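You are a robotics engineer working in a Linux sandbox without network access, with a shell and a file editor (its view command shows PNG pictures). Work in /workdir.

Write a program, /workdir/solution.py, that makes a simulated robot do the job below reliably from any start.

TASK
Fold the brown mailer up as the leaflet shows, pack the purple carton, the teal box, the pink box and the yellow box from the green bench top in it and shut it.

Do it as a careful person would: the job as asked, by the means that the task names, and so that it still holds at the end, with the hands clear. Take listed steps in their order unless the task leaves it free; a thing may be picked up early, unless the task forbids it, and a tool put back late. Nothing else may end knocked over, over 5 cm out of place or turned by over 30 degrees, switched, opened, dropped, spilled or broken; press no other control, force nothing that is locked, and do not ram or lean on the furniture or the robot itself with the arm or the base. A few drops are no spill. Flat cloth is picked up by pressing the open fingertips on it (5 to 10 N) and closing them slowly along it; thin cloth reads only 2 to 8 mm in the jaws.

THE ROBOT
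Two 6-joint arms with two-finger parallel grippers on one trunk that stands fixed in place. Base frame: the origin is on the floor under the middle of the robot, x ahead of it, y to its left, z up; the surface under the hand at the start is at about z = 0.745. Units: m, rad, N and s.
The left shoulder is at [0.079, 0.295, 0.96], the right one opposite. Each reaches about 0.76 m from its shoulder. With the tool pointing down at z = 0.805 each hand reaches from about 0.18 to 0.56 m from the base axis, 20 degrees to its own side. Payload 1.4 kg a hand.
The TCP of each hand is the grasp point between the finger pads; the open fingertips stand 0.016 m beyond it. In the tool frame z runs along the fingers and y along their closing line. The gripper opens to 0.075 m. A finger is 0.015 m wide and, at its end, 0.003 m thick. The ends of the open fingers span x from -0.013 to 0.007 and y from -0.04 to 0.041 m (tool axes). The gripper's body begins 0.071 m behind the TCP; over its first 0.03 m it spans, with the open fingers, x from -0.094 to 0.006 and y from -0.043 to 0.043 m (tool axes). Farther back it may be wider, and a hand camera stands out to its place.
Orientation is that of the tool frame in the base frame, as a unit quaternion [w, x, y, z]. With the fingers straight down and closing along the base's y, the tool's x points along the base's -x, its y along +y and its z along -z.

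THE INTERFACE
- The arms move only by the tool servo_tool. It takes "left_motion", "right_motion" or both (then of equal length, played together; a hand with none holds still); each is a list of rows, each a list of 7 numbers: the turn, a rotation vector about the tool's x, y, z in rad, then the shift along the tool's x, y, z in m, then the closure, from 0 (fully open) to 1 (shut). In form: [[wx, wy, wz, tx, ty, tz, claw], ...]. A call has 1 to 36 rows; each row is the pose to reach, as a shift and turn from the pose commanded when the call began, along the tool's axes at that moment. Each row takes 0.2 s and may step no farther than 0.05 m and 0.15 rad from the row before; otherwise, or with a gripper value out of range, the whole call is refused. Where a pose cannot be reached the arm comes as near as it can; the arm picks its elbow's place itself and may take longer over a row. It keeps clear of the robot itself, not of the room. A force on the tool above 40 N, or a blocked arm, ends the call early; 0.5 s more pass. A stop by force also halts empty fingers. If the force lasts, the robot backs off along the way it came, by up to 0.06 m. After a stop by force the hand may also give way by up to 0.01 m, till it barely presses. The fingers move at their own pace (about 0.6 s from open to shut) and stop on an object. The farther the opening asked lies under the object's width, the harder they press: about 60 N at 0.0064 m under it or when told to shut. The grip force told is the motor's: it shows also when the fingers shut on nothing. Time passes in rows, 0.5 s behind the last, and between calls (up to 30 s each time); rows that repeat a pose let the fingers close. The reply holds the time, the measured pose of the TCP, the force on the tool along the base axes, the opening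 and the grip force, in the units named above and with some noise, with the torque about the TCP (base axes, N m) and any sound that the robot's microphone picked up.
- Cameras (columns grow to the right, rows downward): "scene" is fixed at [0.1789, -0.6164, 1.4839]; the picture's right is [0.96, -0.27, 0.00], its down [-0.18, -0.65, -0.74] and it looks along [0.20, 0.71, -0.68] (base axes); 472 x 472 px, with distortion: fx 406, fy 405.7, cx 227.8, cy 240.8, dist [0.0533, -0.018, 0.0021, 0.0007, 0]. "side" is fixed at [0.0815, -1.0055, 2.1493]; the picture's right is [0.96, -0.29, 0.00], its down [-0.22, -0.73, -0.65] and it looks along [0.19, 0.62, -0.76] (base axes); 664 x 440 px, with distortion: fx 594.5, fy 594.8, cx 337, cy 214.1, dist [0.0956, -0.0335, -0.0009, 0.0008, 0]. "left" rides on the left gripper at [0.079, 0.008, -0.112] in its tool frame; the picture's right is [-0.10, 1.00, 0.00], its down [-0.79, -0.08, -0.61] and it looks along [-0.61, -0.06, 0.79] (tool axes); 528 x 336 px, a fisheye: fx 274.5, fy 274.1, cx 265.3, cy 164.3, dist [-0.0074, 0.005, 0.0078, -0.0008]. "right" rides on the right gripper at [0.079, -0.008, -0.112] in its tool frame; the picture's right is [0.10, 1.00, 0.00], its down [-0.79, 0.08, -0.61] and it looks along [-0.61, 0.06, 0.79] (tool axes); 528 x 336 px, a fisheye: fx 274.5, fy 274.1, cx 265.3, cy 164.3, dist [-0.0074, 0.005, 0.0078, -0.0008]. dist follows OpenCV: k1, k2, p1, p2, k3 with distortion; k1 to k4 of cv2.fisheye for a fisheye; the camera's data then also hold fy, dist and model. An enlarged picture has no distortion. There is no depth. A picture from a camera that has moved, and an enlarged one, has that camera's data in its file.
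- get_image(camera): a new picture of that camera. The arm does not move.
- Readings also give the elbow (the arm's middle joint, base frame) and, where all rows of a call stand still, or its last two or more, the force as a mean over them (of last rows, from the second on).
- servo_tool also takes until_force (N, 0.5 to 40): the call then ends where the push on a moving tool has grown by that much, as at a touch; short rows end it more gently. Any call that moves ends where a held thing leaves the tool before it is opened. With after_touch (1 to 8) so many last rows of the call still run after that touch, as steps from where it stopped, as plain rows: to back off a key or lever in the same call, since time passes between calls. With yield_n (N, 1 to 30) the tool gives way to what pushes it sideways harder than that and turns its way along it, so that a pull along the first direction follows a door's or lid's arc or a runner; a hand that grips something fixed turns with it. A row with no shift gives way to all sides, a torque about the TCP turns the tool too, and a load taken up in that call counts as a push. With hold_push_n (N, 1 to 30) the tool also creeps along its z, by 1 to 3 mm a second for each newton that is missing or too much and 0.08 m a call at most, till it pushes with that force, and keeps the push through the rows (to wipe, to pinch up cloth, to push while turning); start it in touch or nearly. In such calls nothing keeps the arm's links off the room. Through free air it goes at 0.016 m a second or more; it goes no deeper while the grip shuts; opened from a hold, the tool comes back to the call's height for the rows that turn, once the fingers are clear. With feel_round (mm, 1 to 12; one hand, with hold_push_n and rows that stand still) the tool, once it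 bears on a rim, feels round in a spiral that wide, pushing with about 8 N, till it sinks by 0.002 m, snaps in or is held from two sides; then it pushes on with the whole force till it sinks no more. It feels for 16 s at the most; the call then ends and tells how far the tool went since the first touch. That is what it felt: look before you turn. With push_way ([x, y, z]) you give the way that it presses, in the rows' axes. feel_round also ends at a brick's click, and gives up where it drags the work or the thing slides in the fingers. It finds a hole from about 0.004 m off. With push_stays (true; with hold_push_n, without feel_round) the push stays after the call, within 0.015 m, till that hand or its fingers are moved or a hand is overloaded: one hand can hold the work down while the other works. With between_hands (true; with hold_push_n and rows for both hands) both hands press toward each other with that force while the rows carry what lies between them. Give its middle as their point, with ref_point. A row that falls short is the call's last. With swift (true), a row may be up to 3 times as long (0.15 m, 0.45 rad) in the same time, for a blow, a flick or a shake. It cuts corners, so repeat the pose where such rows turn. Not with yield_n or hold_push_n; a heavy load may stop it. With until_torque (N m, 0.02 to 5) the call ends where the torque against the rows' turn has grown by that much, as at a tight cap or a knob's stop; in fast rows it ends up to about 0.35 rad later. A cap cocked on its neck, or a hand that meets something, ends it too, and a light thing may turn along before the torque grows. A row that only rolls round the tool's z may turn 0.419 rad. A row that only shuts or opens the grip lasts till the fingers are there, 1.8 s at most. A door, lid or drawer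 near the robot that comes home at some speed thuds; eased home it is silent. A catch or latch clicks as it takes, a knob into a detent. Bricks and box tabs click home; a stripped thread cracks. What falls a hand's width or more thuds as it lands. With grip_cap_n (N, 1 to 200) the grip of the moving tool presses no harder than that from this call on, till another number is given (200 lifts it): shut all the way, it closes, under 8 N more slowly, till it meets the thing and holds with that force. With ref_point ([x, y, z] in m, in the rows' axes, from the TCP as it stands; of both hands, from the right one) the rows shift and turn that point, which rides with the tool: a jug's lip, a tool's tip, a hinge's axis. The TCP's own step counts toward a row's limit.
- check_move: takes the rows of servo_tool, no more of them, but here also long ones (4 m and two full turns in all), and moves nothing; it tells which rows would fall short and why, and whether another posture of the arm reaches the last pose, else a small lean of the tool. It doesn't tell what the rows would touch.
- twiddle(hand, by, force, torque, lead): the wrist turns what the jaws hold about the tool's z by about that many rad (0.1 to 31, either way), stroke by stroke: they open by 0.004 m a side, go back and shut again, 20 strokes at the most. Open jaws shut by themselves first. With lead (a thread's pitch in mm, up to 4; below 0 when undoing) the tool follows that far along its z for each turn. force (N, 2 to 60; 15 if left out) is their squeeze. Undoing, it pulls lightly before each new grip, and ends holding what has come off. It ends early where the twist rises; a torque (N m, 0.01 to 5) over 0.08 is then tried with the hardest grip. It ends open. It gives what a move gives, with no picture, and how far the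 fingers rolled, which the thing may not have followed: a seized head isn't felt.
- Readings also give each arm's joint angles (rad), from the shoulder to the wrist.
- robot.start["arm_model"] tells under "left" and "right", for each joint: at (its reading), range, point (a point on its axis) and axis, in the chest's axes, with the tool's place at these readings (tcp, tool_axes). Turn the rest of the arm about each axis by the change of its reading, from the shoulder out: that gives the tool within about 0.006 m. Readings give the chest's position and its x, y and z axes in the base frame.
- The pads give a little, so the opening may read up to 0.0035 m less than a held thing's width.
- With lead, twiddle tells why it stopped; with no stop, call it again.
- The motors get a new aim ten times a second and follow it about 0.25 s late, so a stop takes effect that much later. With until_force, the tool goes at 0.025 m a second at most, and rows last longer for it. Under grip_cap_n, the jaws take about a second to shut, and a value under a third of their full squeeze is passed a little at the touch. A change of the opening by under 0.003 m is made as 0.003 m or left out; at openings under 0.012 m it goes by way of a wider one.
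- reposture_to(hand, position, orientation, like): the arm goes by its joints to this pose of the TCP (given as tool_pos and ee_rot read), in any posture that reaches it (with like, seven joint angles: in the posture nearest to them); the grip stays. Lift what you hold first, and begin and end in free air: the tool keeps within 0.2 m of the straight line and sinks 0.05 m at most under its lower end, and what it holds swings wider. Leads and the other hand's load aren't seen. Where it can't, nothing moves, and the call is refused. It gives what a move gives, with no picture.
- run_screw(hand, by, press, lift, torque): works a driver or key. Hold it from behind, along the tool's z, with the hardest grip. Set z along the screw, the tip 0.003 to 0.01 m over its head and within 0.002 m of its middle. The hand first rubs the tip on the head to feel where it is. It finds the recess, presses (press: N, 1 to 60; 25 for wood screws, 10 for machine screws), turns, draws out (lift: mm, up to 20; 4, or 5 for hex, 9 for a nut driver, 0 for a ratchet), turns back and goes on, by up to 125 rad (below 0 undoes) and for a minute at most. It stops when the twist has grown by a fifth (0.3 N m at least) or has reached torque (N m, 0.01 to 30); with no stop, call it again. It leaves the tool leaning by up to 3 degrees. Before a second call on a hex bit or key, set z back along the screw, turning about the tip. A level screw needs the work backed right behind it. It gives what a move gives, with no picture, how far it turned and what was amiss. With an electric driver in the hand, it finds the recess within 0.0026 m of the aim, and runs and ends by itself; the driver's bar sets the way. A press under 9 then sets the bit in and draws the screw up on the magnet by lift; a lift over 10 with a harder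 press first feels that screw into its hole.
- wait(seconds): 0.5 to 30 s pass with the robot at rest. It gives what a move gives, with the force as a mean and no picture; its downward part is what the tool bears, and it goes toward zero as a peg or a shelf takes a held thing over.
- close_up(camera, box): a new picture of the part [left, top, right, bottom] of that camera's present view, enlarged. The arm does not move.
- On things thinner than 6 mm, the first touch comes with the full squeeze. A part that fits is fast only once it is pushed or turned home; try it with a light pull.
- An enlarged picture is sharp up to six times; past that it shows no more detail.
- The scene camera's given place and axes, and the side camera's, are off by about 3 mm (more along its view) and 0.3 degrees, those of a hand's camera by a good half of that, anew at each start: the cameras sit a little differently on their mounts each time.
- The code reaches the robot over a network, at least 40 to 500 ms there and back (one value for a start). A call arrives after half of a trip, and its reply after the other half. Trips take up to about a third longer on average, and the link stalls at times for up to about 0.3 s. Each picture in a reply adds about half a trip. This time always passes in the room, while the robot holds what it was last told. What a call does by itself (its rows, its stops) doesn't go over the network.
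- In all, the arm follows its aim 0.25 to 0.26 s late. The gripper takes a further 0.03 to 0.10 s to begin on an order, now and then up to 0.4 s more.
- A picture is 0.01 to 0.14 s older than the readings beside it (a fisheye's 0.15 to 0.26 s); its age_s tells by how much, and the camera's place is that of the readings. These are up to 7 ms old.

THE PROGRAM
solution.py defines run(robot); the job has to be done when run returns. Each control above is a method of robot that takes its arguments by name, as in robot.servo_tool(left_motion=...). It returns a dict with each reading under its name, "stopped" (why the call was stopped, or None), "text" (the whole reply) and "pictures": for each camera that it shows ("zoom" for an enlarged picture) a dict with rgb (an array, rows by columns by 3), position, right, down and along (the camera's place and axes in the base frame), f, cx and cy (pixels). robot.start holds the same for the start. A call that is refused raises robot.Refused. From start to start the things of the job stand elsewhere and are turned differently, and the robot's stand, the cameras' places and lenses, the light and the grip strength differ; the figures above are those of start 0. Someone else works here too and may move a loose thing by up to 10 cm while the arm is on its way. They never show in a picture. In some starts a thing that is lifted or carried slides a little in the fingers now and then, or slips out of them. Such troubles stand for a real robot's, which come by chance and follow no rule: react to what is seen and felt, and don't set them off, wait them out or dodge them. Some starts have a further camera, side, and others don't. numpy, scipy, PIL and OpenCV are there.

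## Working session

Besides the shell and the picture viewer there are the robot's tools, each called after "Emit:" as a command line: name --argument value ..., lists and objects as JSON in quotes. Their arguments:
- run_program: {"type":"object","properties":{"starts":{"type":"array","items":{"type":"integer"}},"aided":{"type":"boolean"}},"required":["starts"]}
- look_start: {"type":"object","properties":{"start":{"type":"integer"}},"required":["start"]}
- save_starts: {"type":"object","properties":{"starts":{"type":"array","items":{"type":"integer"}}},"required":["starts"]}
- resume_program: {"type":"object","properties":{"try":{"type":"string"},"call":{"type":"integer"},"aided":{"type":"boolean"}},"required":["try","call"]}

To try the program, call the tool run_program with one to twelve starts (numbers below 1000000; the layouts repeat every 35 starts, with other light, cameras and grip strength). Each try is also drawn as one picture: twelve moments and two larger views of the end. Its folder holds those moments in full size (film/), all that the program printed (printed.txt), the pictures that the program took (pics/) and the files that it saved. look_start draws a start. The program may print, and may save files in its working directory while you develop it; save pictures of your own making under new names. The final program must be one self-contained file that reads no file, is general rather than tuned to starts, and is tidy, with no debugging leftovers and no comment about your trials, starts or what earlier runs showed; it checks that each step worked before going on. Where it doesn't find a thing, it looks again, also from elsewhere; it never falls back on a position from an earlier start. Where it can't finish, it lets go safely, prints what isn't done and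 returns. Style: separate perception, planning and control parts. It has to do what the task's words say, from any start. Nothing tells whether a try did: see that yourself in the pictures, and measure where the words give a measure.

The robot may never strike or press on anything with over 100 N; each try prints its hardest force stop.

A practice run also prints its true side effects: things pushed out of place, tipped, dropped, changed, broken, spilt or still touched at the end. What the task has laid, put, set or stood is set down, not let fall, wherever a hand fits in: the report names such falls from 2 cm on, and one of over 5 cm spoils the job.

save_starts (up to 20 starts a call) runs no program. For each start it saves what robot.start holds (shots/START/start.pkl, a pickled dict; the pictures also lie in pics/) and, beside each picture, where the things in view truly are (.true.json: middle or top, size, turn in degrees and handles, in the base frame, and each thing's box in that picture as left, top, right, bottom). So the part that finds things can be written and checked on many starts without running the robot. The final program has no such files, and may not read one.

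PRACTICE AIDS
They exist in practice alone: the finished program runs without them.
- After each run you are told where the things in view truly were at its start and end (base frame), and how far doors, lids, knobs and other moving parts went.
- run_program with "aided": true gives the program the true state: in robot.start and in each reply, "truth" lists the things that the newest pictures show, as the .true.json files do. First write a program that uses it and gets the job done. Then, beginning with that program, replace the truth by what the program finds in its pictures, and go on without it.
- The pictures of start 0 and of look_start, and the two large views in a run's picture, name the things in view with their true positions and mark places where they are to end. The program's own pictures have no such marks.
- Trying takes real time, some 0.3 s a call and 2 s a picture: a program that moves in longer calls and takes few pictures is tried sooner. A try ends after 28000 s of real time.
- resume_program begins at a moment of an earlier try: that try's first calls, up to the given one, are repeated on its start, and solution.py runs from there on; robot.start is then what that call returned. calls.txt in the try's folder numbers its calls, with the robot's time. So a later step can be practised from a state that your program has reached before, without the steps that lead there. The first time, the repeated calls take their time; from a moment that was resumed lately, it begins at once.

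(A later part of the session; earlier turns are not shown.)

```bash
cd /workdir; ls runs | tail -15; wc -l solution.py src/*.py; ls runs/088_start131 runs/088_start139
```

```text
087_start64
087_start65
087_start89
088_start105
088_start107
088_start110
088_start112
088_start119
088_start121
088_start124
088_start126
088_start130
088_start131
088_start137
088_start139
  2219 solution.py
   135 src/1_geometry.py
   276 src/2_models.py
   303 src/3_perception.py
   461 src/4_planning.py
   242 src/5_control.py
   802 src/6_job.py
   167 src/hook.py
  4605 total
runs/088_start131:
calls.txt
film
film.png
pics
printed.txt
solution.py

runs/088_start139:
calls.txt
film
film.png
pics
printed.txt
solution.py
```

View /workdir/runs/088_start139/film.png

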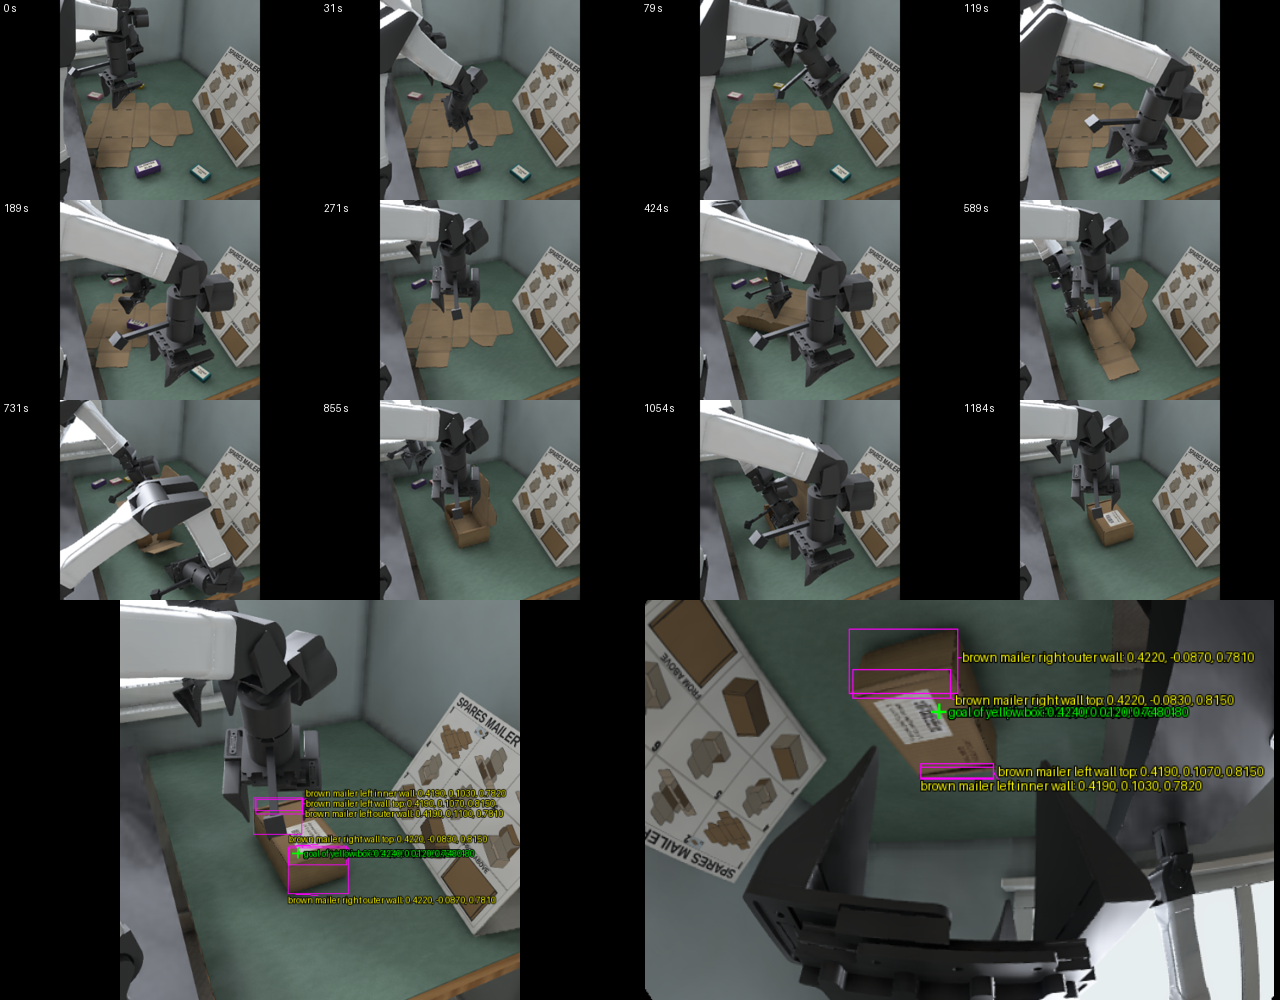

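View /workdir/runs/088_start131/film.png

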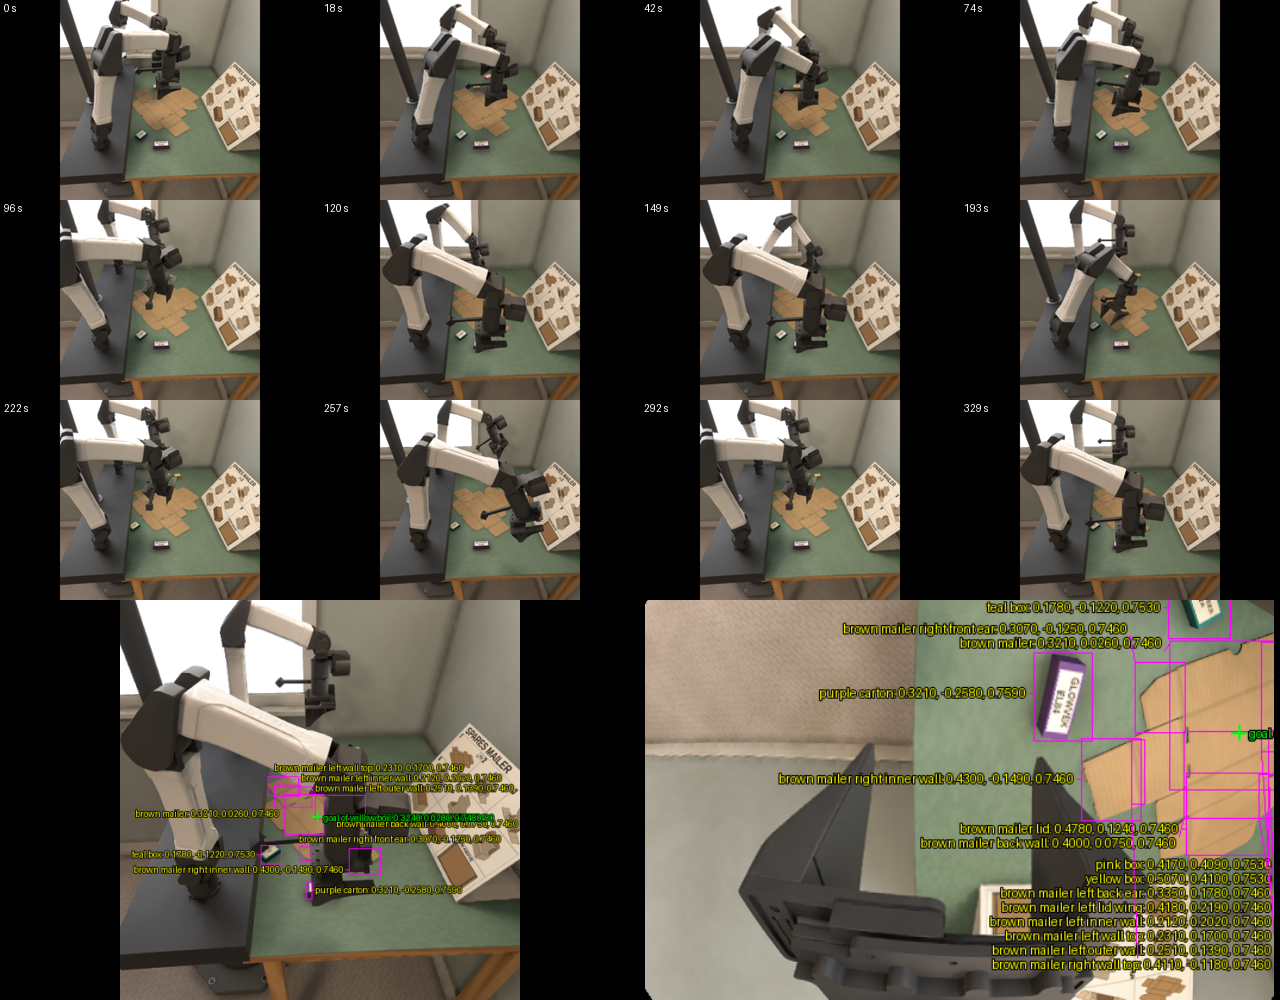

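```bash
cd /workdir; cat runs/088_start131/printed.txt | head -60; cat src/4_planning.py | sed -n 1,260p
```

```text
Trying again: the teal box is not in the jaws.
Trying again: the teal box is out of reach.
Trying again: the teal box is out of reach.
Trying again: the teal box is out of reach.
Trying again: the teal box is out of reach.
Trying again: the teal box is out of reach.
Stopped: the teal box could not be moved. Not done: clear the boxes out of the way; raise the front wall; raise the back wall; fold the ears in; roll the side walls in; pack the boxes; fold the lid's flaps and shut it.
# ======================================================================================
# Planning
# ======================================================================================

class Target:
    """A pose of the fingertips, the jaws' opening, and the force and torque to exert there."""

    def __init__(self, tip, opening=None, force=(0, 0, 0), torque=(0, 0, 0)):
        self.tip, self.opening = tip, opening
        self.force, self.torque = np.array(force, float), np.array(torque, float)

    def pressing(self, force, at=(0, 0, 0)):
        """With a further force, at a point given in the tool's axes."""
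        torque = np.cross(self.tip[:3, :3] @ at, force)
        return Target(self.tip, self.opening, self.force + force, self.torque + torque)

    def opened(self, opening):
        return Target(self.tip, opening, self.force, self.torque)

    def relaxed(self):
        return Target(self.tip, self.opening)

    def backed(self, distance):
        return Target(self.tip @ shift(z=-distance), self.opening)

    def shifted(self, x=0, y=0, z=0):
        return Target(shift(x, y, z) @ self.tip, self.opening)

    def moved(self, matrix):
        axes = matrix[:3, :3]
        return Target(matrix @ self.tip, self.opening, axes @ self.force, axes @ self.torque)

    def mirrored(self):
        flip = np.array([-1, 1, 1])
        tip = np.diag([*flip, 1]) @ self.tip @ np.diag([1, -1, 1, 1])
        return Target(tip, self.opening, flip * self.force, -flip * self.torque)

    def toward(self, other, share):
        return Target(between(self.tip, other.tip, share), other.opening,
                      self.force + share * (other.force - self.force),
                      self.torque + share * (other.torque - self.torque))


def for_hand(hand, targets):
    """Targets on the mailer's right side, or their mirror images for the left hand."""
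    return {hand: [target if hand == "right" else target.mirrored() for target in targets]}


def fingertip(point, attitude, opening=0):
    return Target(pose(leaning(*attitude), point), opening)


def behind(panel, angles, x, y, gap=0):
    """A point at a gap from the outer face of a panel."""
    return carried(panel_poses(angles)[panel], (x, y, -CARD / 2 - gap))


def inward(panel, angles):
    return panel_poses(angles)[panel][:3, 2]


def pushing(panel, angles, x, y, gap, attitude, force):
    """Shut fingers that push on the outer face of a panel."""
    point = np.maximum(behind(panel, angles, x, y, gap), (-np.inf, -np.inf, 7))
    return fingertip(point, attitude).pressing(force * inward(panel, angles))


def pinching(panel, angles, x, y, pointing, face):
    """Jaws on both faces of a panel, pointing along a direction of the blank."""
    along = unit([*pointing, 0])
    axes = np.column_stack([np.cross(face * Z, along), face * Z, along])
    return Target(panel_poses(angles)[panel] @ pose(axes, (x, y, 0)), 0)


# ---- Where to look from (base frame) -------------------------------------------------

def watching(hand):
    """Beside the work, with the hand's camera on it."""
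    return fingertip((315, 15 - SIDE[hand] * 185, 975), (25, -SIDE[hand] * 112, 180), WIDEST)


def resting(hand):
    return fingertip((300, -20 - SIDE[hand] * 340, 930), (0, 180, 180), WIDEST)


def surveying(hand):
    """Places from which one hand sees its half of the bench."""
    return [fingertip((x, -SIDE[hand] * y, z), (lean, -SIDE[hand] * azimuth, 180), WIDEST)
            for x, y, z, lean, azimuth in ((285, 200, 950, -15, 180), (470, 160, 955, 32, 180),
                                           (470, 340, 955, 30, 195), (285, 350, 935, -18, 180))]


def calibrating(hand, blank):
    """Varied postures from which the hand's camera sees the flat blank."""
    x, y = np.clip(blank[:2, 3], (350, -50), (420, 80))
    side = -SIDE[hand]
    postures = [(0, 150, 900, 0, 0, 0), (100, 140, 840, -.5, -.3, 1.4), (-20, 170, 830, -.6, 0, 1.5),
                (60, 120, 830, 0, -.5, .7), (-30, 130, 850, 0, 0, -.1), (80, 180, 880, -.3, -.6, 0),
                (0, 190, 820, .15, -.1, 1.2), (40, 120, 860, -.7, -.2, .6)]
    return [Target(pose(rotation([rx * side, ry, 0]) @ rotation([0, 0, -rz * side]) @ leaning(0, 180, 180),
                        (x + dx, y + side * dy, z)), 0) for dx, dy, z, rx, ry, rz in postures]


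# ---- Moving the boxes ----------------------------------------------------------------

RELAY = (370, 15)           # where the right hand leaves a box for the left
HOVER = 85
# Balls around the open hand: x, y, z from the fingertips, and the radius.
HAND_HULL = np.array([(0, 38, 0, 6), (0, -38, 0, 6), (0, 50, -82, 14), (0, -50, -82, 14), (-85, 35, -94, 14),
                      (-85, -35, -94, 14), (89, 0, -126, 18), (-44, 0, -160, 42), (-44, 0, -200, 48)], float)


def box_grasp(box, lean, azimuth):
    """The tip's pose in a box's frame, with level jaws that lean toward an azimuth."""
    axes = leaning(lean, azimuth, 180)
    height = box.size[2] / 2 - 4 + 5 * abs(sind(lean))
    return pose(axes, np.append(axes[:2, 2] * 6, height))


def box_grasps(box):
    """All ways to take a box, best first: the grasp, the same once the jaws have squared it, its width."""
    choices = [(azimuth, twist, box.size[1], abs(twist)) for azimuth in (0, 180)
               for twist in ((0, -10, 10, -20, 20) if box.size[1] > 30 else (0, -15, 15, -30, 30))]
    if box.size[0] < WIDEST - 10:
        choices += [(azimuth, 0, box.size[0], box.size[0] / 2 - 10) for azimuth in (-90, 90)]
    grasps = [(cost + .4 * abs(lean - 12), lean, azimuth, twist, width)
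              for azimuth, twist, width, cost in choices for lean in (-38, -30, -20, -10, 0, 12, 22, 30, 38)]
    return [(box_grasp(box, lean, azimuth + twist), box_grasp(box, lean, azimuth), width)
            for _, lean, azimuth, twist, width in sorted(grasps)]


def hull_centres(tips):
    return tips[:, None, :3, 3] + HAND_HULL[:, :3] @ tips[:, :3, :3].swapaxes(1, 2)


def trunk_gaps(centres):
    return length(np.maximum((centres[..., [0, 2, 2]] - (180, 890, 800)) * (1, 1, -1), 0))


def can_stand(arm, tips, bench, others, margin):
    """For many tip poses: does the arm reach them, and the hand miss trunk, sill and other boxes?"""
    centres, radii = hull_centres(tips), HAND_HULL[:, 3]
    clear = (trunk_gaps(centres) > radii) & (trunk_gaps(hull_centres(arm.as_read(tips))) > radii - 10)
    clear &= centres[..., 1] + radii < bench.left - bench.SILL_DEPTH * (centres[..., 2] + radii > bench.SILL_UNDERSIDE)
    for box in others:
        beyond = np.abs(carried(inverse(box.place), centres) - Z * box.size[2] / 2) - box.size / 2
        clear &= length(np.maximum(beyond, 0)) > radii + 6
    return clear.all(1) & (arm.margins(tips) > margin)


def can_take(arm, places, grasp, bench, others, margin):
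    """For many places of a box: can the hand come down to this grasp on it?"""
    tips = np.array(places).reshape(-1, 4, 4) @ grasp
    return np.all([can_stand(arm, tips @ shift(z=-back), bench, others, margin) for back in (0, 40, HOVER)], axis=0)


def plan_transfer(arm, box, bench, others, places):
    """The best grasp that takes a box to one of the places, which come in order of preference."""
    places = np.array(places).reshape(-1, 4, 4)
    turns = np.abs(wrapped(np.degrees(np.arctan2(places[:, 1, 0], places[:, 0, 0])) - bench_place(box.place)[2]))
    plans = []
    for rank, (grasp, squared, width) in enumerate(box_grasps(box)):
        if len(plans) < 12 and can_take(arm, [box.place], grasp, bench, others, .15)[0]:
            for index in np.flatnonzero(can_take(arm, places, squared, bench, others, .15) & (turns < 140))[:20]:
                way = np.array([between(box.place @ squared, places[index] @ squared, share)
                                for share in np.linspace(0, 1, 9)])
                lifted = shift(z=carrying_height(box, places[index], others)) @ way
                if can_stand(arm, shift(z=20) @ way, bench, [], .1).all() and arm.margins(lifted).min() > .1:
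                    plans.append((rank + 60 * index / len(places), rank, grasp, squared, width, places[index]))
                    break
    return min(plans)[2:] if plans else None


def is_free(spot, box, others):
    return all(length(other.place[:2, 3] - spot) > box.radius + other.radius + 5 for other in others)


def parking_places(arm, box, bench, others):
    """Places at the bench's left end, clear of the folding, from which the box can be packed."""
    row = bench.parking_row
    spots = [(x, row + y) for y in (0, 30, 60, -30, -60) for x in np.arange(max(bench.front + 50, 300), bench.back + 50, 10)
             if (y >= 0 or x > 520) and is_free((x, row + y), box, others)]
    places = [on_bench(x, y, yaw) for x, y in sorted(spots, key=lambda spot: spot[0] + 2 * abs(spot[1] - row))
              for yaw in sorted(range(-165, 181, 15), key=lambda yaw: abs(sind(yaw - 20)))]
    for margin in (.25, .12):
        usable = np.any([can_take(arm, places, grasp, bench, others, margin) for grasp in packing_grasps(box)], axis=0)
        if usable.sum() > 5:
            break
    return list(itertools.compress(places, usable))


def stopovers(box, others, blank_flat):
    """Places where a box can be put down, to be taken in another way or by the other hand."""
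    spots = [RELAY, (RELAY[0] + 40, RELAY[1])] if blank_flat else sorted(
        itertools.product(range(300, 561, 30), range(320, 461, 35)), key=lambda spot: length(np.subtract(spot, 400)))
    return [on_bench(*spot, yaw) for spot in spots if blank_flat or is_free(spot, box, others)
            for yaw in range(-180, 180, 15)]


def dragging(arm, box, bench):
    """The stroke of shut fingers that press on a box out of the jaws' reach and draw it to a handier place."""
    way = (arm.shoulder + 300 * X - box.place[:3, 3]) * (1, 1, 0)
    way *= min(1, 110 / length(way))
    homeward = arm.shoulder - box.place[:3, 3]
    for turn, lean, roll in itertools.product((0, -30, 30, -60, 60, -90, 90), (52, 40, 25, 10, -10, -25),
                                              (90 * arm.side, 180)):
        attitude = (lean, np.degrees(np.arctan2(homeward[1], homeward[0])) + turn, roll)
        start = fingertip(box.place[:3, 3] - 4 * unit(way) + box.size[2] * Z, attitude)
        tips = np.array([shift(*offset) @ start.tip for offset in (45 * Z, 0 * way, way, way + 70 * Z)])
        if can_stand(arm, tips, bench, [], .06).all():
            return start, start.shifted(*way).pressing(2 * unit(way))
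    raise Failed(f"the {box.name} is out of reach")


def carrying_height(box, place, others):
    """As low as the boxes along the way allow."""
    way = np.linspace(box.place[:2, 3], place[:2, 3], 20)
    return max([15] + [other.size[2] + 10 for other in others
                       if length(way - other.place[:2, 3]).min() < box.radius + other.radius + 25])


# Where each box goes in the mailer: x, y, the way its length runs, and its tilt about the mailer's
# x and y, which keeps the fingers off the walls.
PACKING = {"purple carton": (0, 28, 180, 21, 0), "teal box": (0, -13, -90, 0, 0),
           "pink box": (-54, -13, -90, 0, 11), "yellow box": (52, -13, -90, 0, -13)}
# The strokes by which shut fingers then close up the gaps, to leave room for the next box and the lid's wings.
# Each has its start, its end and how much further the fingers lean, to reach down along the wall.
NUDGES = {"purple carton": ((0, -2, 13), (0, 27, 13), 0), "pink box": ((-87, -13, 11), (-66, -13, 11), 6),
          "yellow box": ((83, -13, 11), (63, -13, 11), -2)}


def packing_grasps(box):
    return [box_grasp(box, 25 if box.size[1] > 30 else 12, azimuth) for azimuth in (0, 180)]


def packed_pose(box):
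    """The box's pose in the mailer at the moment when its lowest edge touches the floor."""
    x, y, yaw, about_x, about_y = PACKING[box.name]
    tilted = pose(rotation(np.radians([about_x, about_y, 0])) @ rotation(Z * np.radians(yaw)), (x, y, 0))
    return shift(z=CARD - carried(tilted, box.corners)[:, 2].min()) @ tilted


def nudging(box):
    start, end, lean = NUDGES[box.name]
    axes = rotation(Y * np.radians(lean)) @ (packed_pose(box) @ packing_grasps(box)[0])[:3, :3]
    return Target(pose(axes, start), 0), Target(pose(axes, end), 0)


def over(target, height):
    """Higher up in the mailer, on a line that leans with the hand and away from the lid."""
    return target.shifted(-target.tip[0, 2] * height, -.07 * height, height)


def beside(target):
    """Clear of the mailer's left wall."""
    return over(target, 80).shifted(x=-165 - target.tip[0, 3])


# ---- Sliding the blank (base frame) --------------------------------------------------
```

```bash
cd /workdir; sed -n 1,330p src/6_job.py
```

```text
# ======================================================================================
# The job
# ======================================================================================

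class Job:
    """The steps of the job. Each looks whether it has worked, and tries again if not."""

    def __init__(self, robot):
        self.rig = Rig(robot)
        self.hands = self.rig.hands
        self.eyes = Eyes(self.rig)
        self.boxes = {name: Box(name, size) for name, size in BOX_SIZES.items()}
        self.place, self.bench, self.carrier = None, None, None
        self.angles = dict.fromkeys(PANELS, 0.0)

    def steps(self):
        return [("find the mailer and the boxes", self.survey),
                ("clear the boxes out of the way", self.clear_bench),
                ("raise the front wall", self.raise_front_wall),
                ("raise the back wall", self.raise_back_wall),
                ("fold the ears in", self.fold_ears),
                ("roll the side walls in", self.roll_sides),
                ("pack the boxes", self.pack),
                ("fold the lid's flaps and shut it", self.shut_lid)]

    # ---- Shared means ----------------------------------------------------------------

    def move(self, **arguments):
        """Moves in the mailer's frame."""
        self.rig.move(self.place, **arguments)

    def aim(self, hand):
        """The hand's present target in the mailer's frame."""
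        return self.hands[hand].aim.moved(inverse(self.place))

    def tip(self, hand):
        """Where the hand's fingertips are, in the mailer's frame."""
        return inverse(self.place) @ self.hands[hand].tip

    def until(self, done, action, trouble, tries=3, unsure=None):
        """Repeats an action until it has worked."""
        for _ in range(tries):
            if done():
                return
            try:
                action()
            except Failed as failure:
                print(f"Trying again: {failure}.")
                self.let_go()
                if unsure is not None:
                    self.look(HANDS, unsure)
        if not done():
            raise Failed(trouble)

    def let_go(self):
        """Sets down what is carried, opens both hands and takes them away."""
        if self.carrier:
            hand, height = self.carrier
            self.carrier, aim = None, self.hands[hand].aim
            self.rig.move(**{hand: [aim.shifted(z=height - aim.tip[2, 3])]}, speed=50)
        self.rig.move(**{name: [hand.aim.relaxed()] for name, hand in self.hands.items()}, grip=200)
        for name, hand in self.hands.items():
            free = hand.aim.opened(min(WIDEST, max(hand.width + 12, 28)))
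            if hand.aim.tip[2, 3] < 920:
                self.rig.move(**{name: [free, free, free.backed(60)]})
            self.rig.move(**{name: [resting(name)]})

    def look(self, hands, unsure=None):
        """Measures the mailer's place, and the angles in `unsure`, with free hands and fixed cameras."""
        unsure = unsure or {}
        away = {hand: [watching(hand)] for hand in hands if apart(self.hands[hand].aim.tip, watching(hand).tip)[0] > 1}
        if away:
            self.rig.move(**away, speed=220, hold=1)
        cameras, fits = [*hands, *self.eyes.fixed], []
        for wide in (False, True):
            place = self.place
            if wide:
                yaws = bench_place(place)[2] + np.arange(-60, 61, 10)
                place = search_mailer([self.eyes.whole(camera) for camera in cameras], self.angles, yaws)
            views = [self.eyes.close(camera, carried(place, folded(OUTLINES, self.angles))) for camera in cameras]
            place, angles, misfit = fit_mailer(views, place, self.angles, unsure)
            fits.append((misfit + .02 * wide, place, angles))
            if misfit < .06:
                break
        misfit, place, angles = min(fits, key=lambda fit: fit[0])
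        if misfit > .15:
            raise Failed("the mailer does not look as it should")
        self.place, self.angles = place, angles

    def grasp(self, hand, target, opening, widths, lead=70):
        """Comes in along the fingers, shuts them and checks what they hold."""
        wide = target.opened(opening)
        self.move(**{hand: [wide.backed(lead), wide.backed(25), wide]}, hold=1)
        self.rig.settle(hand)
        if apart(self.hands[hand].tip, self.hands[hand].aim.tip)[0] > 12:
            raise Failed(f"the {hand} hand has met something")
        self.shut(hand, widths)

    def shut(self, hand, widths):
        self.rig.move(**{hand: [self.hands[hand].aim.opened(0)]}, hold=3, grip=200)
        if not widths[0] < self.hands[hand].width < widths[1]:
            raise Failed(f"the {hand} hand has missed its hold")

    def release(self, hand, opening=30, lead=70):
        slack = self.hands[hand].aim.relaxed()
        free = slack.opened(opening)
        self.rig.move(**{hand: [slack, free, free, free.backed(lead), resting(hand).opened(opening)]})

    def bring(self, hand, hold, place, weight):
        """Slides the mailer, held so, to a place and presses it on the bench there."""
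        self.rig.move(place, **{hand: [hold.shifted(z=2)]}, speed=80)
        self.place = place
        self.move(**{hand: [hold, hold.pressing(-weight * Z)]}, hold=1)

    def push_over(self, hand, target_at, stages, holder):
        """Pushes a panel over in stages, fitting the force to how far the fingers trail."""
        extra, ends = 0, [*stages, stages[-1], stages[-1]]
        for start, end in zip(ends, ends[1:]):
            path = [target_at(angle, extra) for angle in np.linspace(start, end, int((end - start) / 8) + 2)[1:]]
            self.move(**{hand: path, OTHER[hand]: [holder(target) for target in path]}, speed=50, hold=1)
            way = self.place[:3, :3] @ unit(target_at(end, 5).force)
            lag = (self.hands[hand].aim.tip - self.hands[hand].tip)[:3, 3] @ way
            if end == stages[-1] and lag < 2:
                break
            extra = np.clip(extra + .9 * lag / self.hands[hand].softness(way), -3, 5)
        return extra

    # ---- Finding things --------------------------------------------------------------

    def survey(self):
        if not any(self.calibrate(vantage) for vantage in (0, 1, 3, 0)):
            raise Failed("the flat mailer was not found")
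        views = []
        for postures in zip(*[surveying(hand) for hand in HANDS]):
            self.rig.move(**{hand: [posture] for hand, posture in zip(HANDS, postures)}, speed=220, hold=1)
            views += [self.eyes.whole(hand) for hand in HANDS]
        self.bench = measure_bench(views)
        self.calibrate_fixed_cameras()
        for box in self.boxes.values():
            if not self.locate(box, views):
                self.find(box)

    def calibrate(self, vantage):
        """Finds the blank from one of the surveying places, and from views of it the errors of both arms' readings."""
        self.rig.move(**{hand: [surveying(hand)[vantage]] for hand in HANDS}, hold=1)
        views = [self.eyes.whole(camera) for camera in (*HANDS, *self.eyes.fixed)]
        blank = search_mailer(views, {}, np.arange(-180, 180, 10))
        blank = fit_mailer(views, blank, {}, {})[0]
        sightings = {hand: [] for hand in HANDS}
        for postures in zip(*[[watching(hand), *calibrating(hand, blank), watching(hand)] for hand in HANDS]):
            self.rig.move(**{hand: [posture] for hand, posture in zip(HANDS, postures)}, speed=200, hold=1)
            for name, hand in self.hands.items():
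                view = self.eyes.whole(name)
                camera = fit_camera(view, blank, aim_camera(view, blank) if len(sightings[name]) < 3 else view.place, 1)
                if camera is not None:
                    seen = camera @ inverse(view.place) @ hand.tip @ hand.arm.mount(hand.arm.errors)
                    sightings[name].append((hand.joints, hand.lag, seen))
                    hand.arm.calibrate(sightings[name])
        self.place, good = blank, True
        for name, hand in self.hands.items():
            kept = sightings[name]
            if len(kept) >= 7:
                misses = hand.arm.calibrate(kept)
                kept = list(itertools.compress(kept, misses < max(2.5, 2.5 * np.median(misses))))
            if len(kept) < 7 or hand.arm.calibrate(kept).max() > 6:
                hand.arm.errors, good = 0 * hand.arm.errors, False
        return good

    def calibrate_fixed_cameras(self):
        """Corrects the fixed cameras against the blank, and gives up those that see too little of it."""
        cameras, self.eyes.fixed = self.eyes.fixed, {}
        self.look(HANDS)
        self.rig.move(**{hand: surveying(hand)[-1:] for hand in HANDS}, speed=220)
        self.eyes.fixed = cameras
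        for camera in list(cameras):
            view = self.eyes.close(camera, carried(self.place, BORDER))
            place = fit_camera(view, self.place, aim_camera(view, self.place), .3)
            if place is None:
                del cameras[camera]
            else:
                cameras[camera] = place @ inverse(view.place) @ cameras[camera]

    def ground_at(self, point):
        """The height of what lies on the bench at a point: the blank or nothing."""
        local = carried(inverse(self.place), point)
        flat = ["base"] if self.angles["back"] > 30 else PANELS
        return CARD if any(depth_in(PANELS[name][1], local) > 0 for name in flat) else 0

    def locate(self, box, views, near=None):
        point = search_box(views, box, near)
        place = None if point is None else fit_box(views, box, point, self.ground_at(point))
        if place is not None:
            box.place = place
        return place is not None

    def find(self, box):
        """Looks for a box all over the bench, from ever lower."""
        for drop in (0, 50):
            for postures in zip(*[[watching(hand), *surveying(hand)] for hand in HANDS]):
                self.rig.move(**{hand: [posture.shifted(z=-drop * (self.angles["back"] < 30))]
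                                 for hand, posture in zip(HANDS, postures)}, speed=220, hold=1)
                if self.locate(box, [self.eyes.whole(camera) for camera in (*HANDS, *self.eyes.fixed)]):
                    return self.rig.move(**{hand: [resting(hand)] for hand in HANDS}, speed=220)
        raise Failed(f"the {box.name} was not found")

    # ---- Moving the boxes ------------------------------------------------------------

    def others(self, box):
        return [other for other in self.boxes.values() if other is not box and not other.packed]

    def travel(self, hand, target):
        """Goes to a target above the boxes, whatever way the wrist has to turn."""
        here = self.hands[hand].aim
        here = here.shifted(z=max(0, 830 - here.tip[2, 3])).opened(target.opening)
        midway = Target(self.hands[hand].arm.halfway(here.tip, target.tip))
        self.rig.move(**{hand: [here, midway.shifted(z=max(0, 880 - midway.tip[2, 3])), target]}, speed=200, spin=50, hold=1)

    def draw_nearer(self, hand, box):
        self.find(box)
        start, end = dragging(self.hands[hand].arm, box, self.bench)
        self.travel(hand, start.shifted(z=45))
        weight = min(10, 70 / self.hands[hand].softness(Z))
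        self.rig.move(**{hand: [start.shifted(z=8), start, start.pressing(-weight * Z)]}, speed=50, hold=1)
        self.rig.move(**{hand: [end.pressing(-weight * Z), end.relaxed(), end.shifted(z=70)]}, speed=60)
        self.travel(hand, resting(hand))
        self.find(box)

    def hover(self, hand, box, grasp):
        """Looks at a box from over its grasp. Tells whether it still lies where it was."""
        target, was = Target(box.place @ grasp, WIDEST).backed(HOVER), box.place
        self.travel(hand, target)
        if not self.locate(box, [self.eyes.whole(hand)], was[:2, 3]):
            self.find(box)
            return False
        turn = wrapped(bench_place(box.place)[2] - bench_place(was)[2], 180)
        box.place = pose(was[:3, :3] @ rotation(Z * np.radians(turn)), box.place[:3, 3])
        return length((box.place - was)[:3, 3]) < 15 and abs(turn) < 12

    def has_moved(self, hand, box):
        """Tells whether the box's middle is no longer between the open fingers, or they have landed on it."""
        point = box.place[:3, 3]
        place = fit_box([self.eyes.whole(hand)], box, point, self.ground_at(point), bench_place(box.place)[2])
        if place is None:
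            return (self.hands[hand].tip - self.hands[hand].aim.tip)[2, 3] > 7.5
        return length(place[:3, 3] - point) > 15

    def pick(self, hand, box, grasp, squared, width):
        """Grips a box. Returns the tip's pose in the box's frame."""
        target = Target(box.place @ grasp, WIDEST)
        self.rig.move(**{hand: [target.backed(30), target]}, speed=90, hold=1)
        self.rig.settle(hand)
        if not self.has_moved(hand, box):
            self.rig.move(**{hand: [target.opened(0)]}, hold=6, grip=25)
        if not width - 5 < self.hands[hand].width < width + 2.5:
            self.rig.move(**{hand: [target, target, target.backed(HOVER)]}, grip=200)
            raise Slipped(f"the {box.name} is not in the jaws")
        miss = (inverse(target.tip) @ self.hands[hand].tip)[:3, 3]
        self.carrier = hand, target.tip[2, 3]
        return squared @ shift(miss[0], 0, miss[2])

    def touch_down(self, hand, target):
        """Lowers what is carried until it stands. Returns how much higher than planned that is."""
        self.rig.move(**{hand: [target.shifted(z=3), target.shifted(z=-1).pressing(-2 * Z)]}, speed=40, hold=1,
                      carrying=True)
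        if (self.hands[hand].tip - target.tip)[2, 3] > 3:
            self.rig.move(**{hand: [target.shifted(z=-2).pressing(-5 * Z)]}, hold=1, carrying=True)
        return (self.hands[hand].tip - target.tip)[2, 3]

    def leave_box(self, hand, room):
        aim, self.carrier = self.hands[hand].aim, None
        free = aim.shifted(z=(self.hands[hand].tip - aim.tip)[2, 3]).opened(min(WIDEST, self.hands[hand].width + room))
        self.rig.move(**{hand: [free, free, free, free.backed(30), free.backed(HOVER)]}, speed=110, grip=200)

    def transfer(self, hand, box, places):
        """Takes a box to one of the places. Tells whether it has."""
        for _ in range(4):
            plan = plan_transfer(self.hands[hand].arm, box, self.bench, self.others(box), places)
            if plan is None:
                return False
            grasp, squared, width, place = plan
            if self.hover(hand, box, grasp):
                held = Target(self.pick(hand, box, grasp, squared, width))
                place = on_bench(*bench_place(place), self.ground_at(place[:3, 3]))
                height, start = carrying_height(box, place, self.others(box)), self.hands[hand].aim
                try:
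                    self.rig.move(**{hand: [start.shifted(z=height), held.moved(place).shifted(z=height)]},
                                  speed=130, carrying=True)
                    self.touch_down(hand, held.moved(place))
                    self.leave_box(hand, 30)
                except Failed as failure:
                    self.carrier = None if isinstance(failure, Slipped) else self.carrier
                    place = self.hands[hand].tip @ inverse(held.tip)
                    raise
                finally:
                    box.place = on_bench(*bench_place(place), self.ground_at(place[:3, 3]))
                return True
        return False

    def park(self, box, reserved=()):
        """Takes a box to the bench's left end, with a stopover if need be."""
        for _ in range(6):
            hand = "left" if box.place[1, 3] > RELAY[1] - 50 else "right"
            if self.hands[OTHER[hand]].aim.tip[2, 3] < 920:
                self.rig.move(**{OTHER[hand]: [resting(OTHER[hand])]}, speed=220)
            try:
                if hand == "left" and self.transfer(hand, box, parking_places(
                        self.hands[hand].arm, box, self.bench, [*self.others(box), *reserved])):
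                    return
                if not self.transfer(hand, box, stopovers(box, self.others(box), self.angles["back"] < 30)):
                    self.draw_nearer(hand, box)
            except Failed as failure:
                print(f"Trying again: {failure}.")
                self.let_go()
        raise Failed(f"the {box.name} could not be moved")

    def clear_bench(self):
        def distance(box):
            return length(box.place[:2, 3] - self.hands["left" if box.place[1, 3] > 0 else "right"].arm.shoulder[:2])

        # The carton is packed with the hand more upright than the rest, so the nearest place is kept for it.
        carton = Box("purple carton", BOX_SIZES["purple carton"])
        places = parking_places(self.hands["left"].arm, carton, self.bench, [])
        carton.place, reserved = places[0] if places else None, [carton] * bool(places)
        for box in sorted(self.boxes.values(), key=lambda box: (box.place[1, 3] < 0, distance(box))):
            reserved = [] if box.name == carton.name else reserved
            self.park(box, reserved)
        self.rig.move(**{hand: [resting(hand)] for hand in HANDS}, speed=220)

    # ---- The front and back walls ----------------------------------------------------
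```

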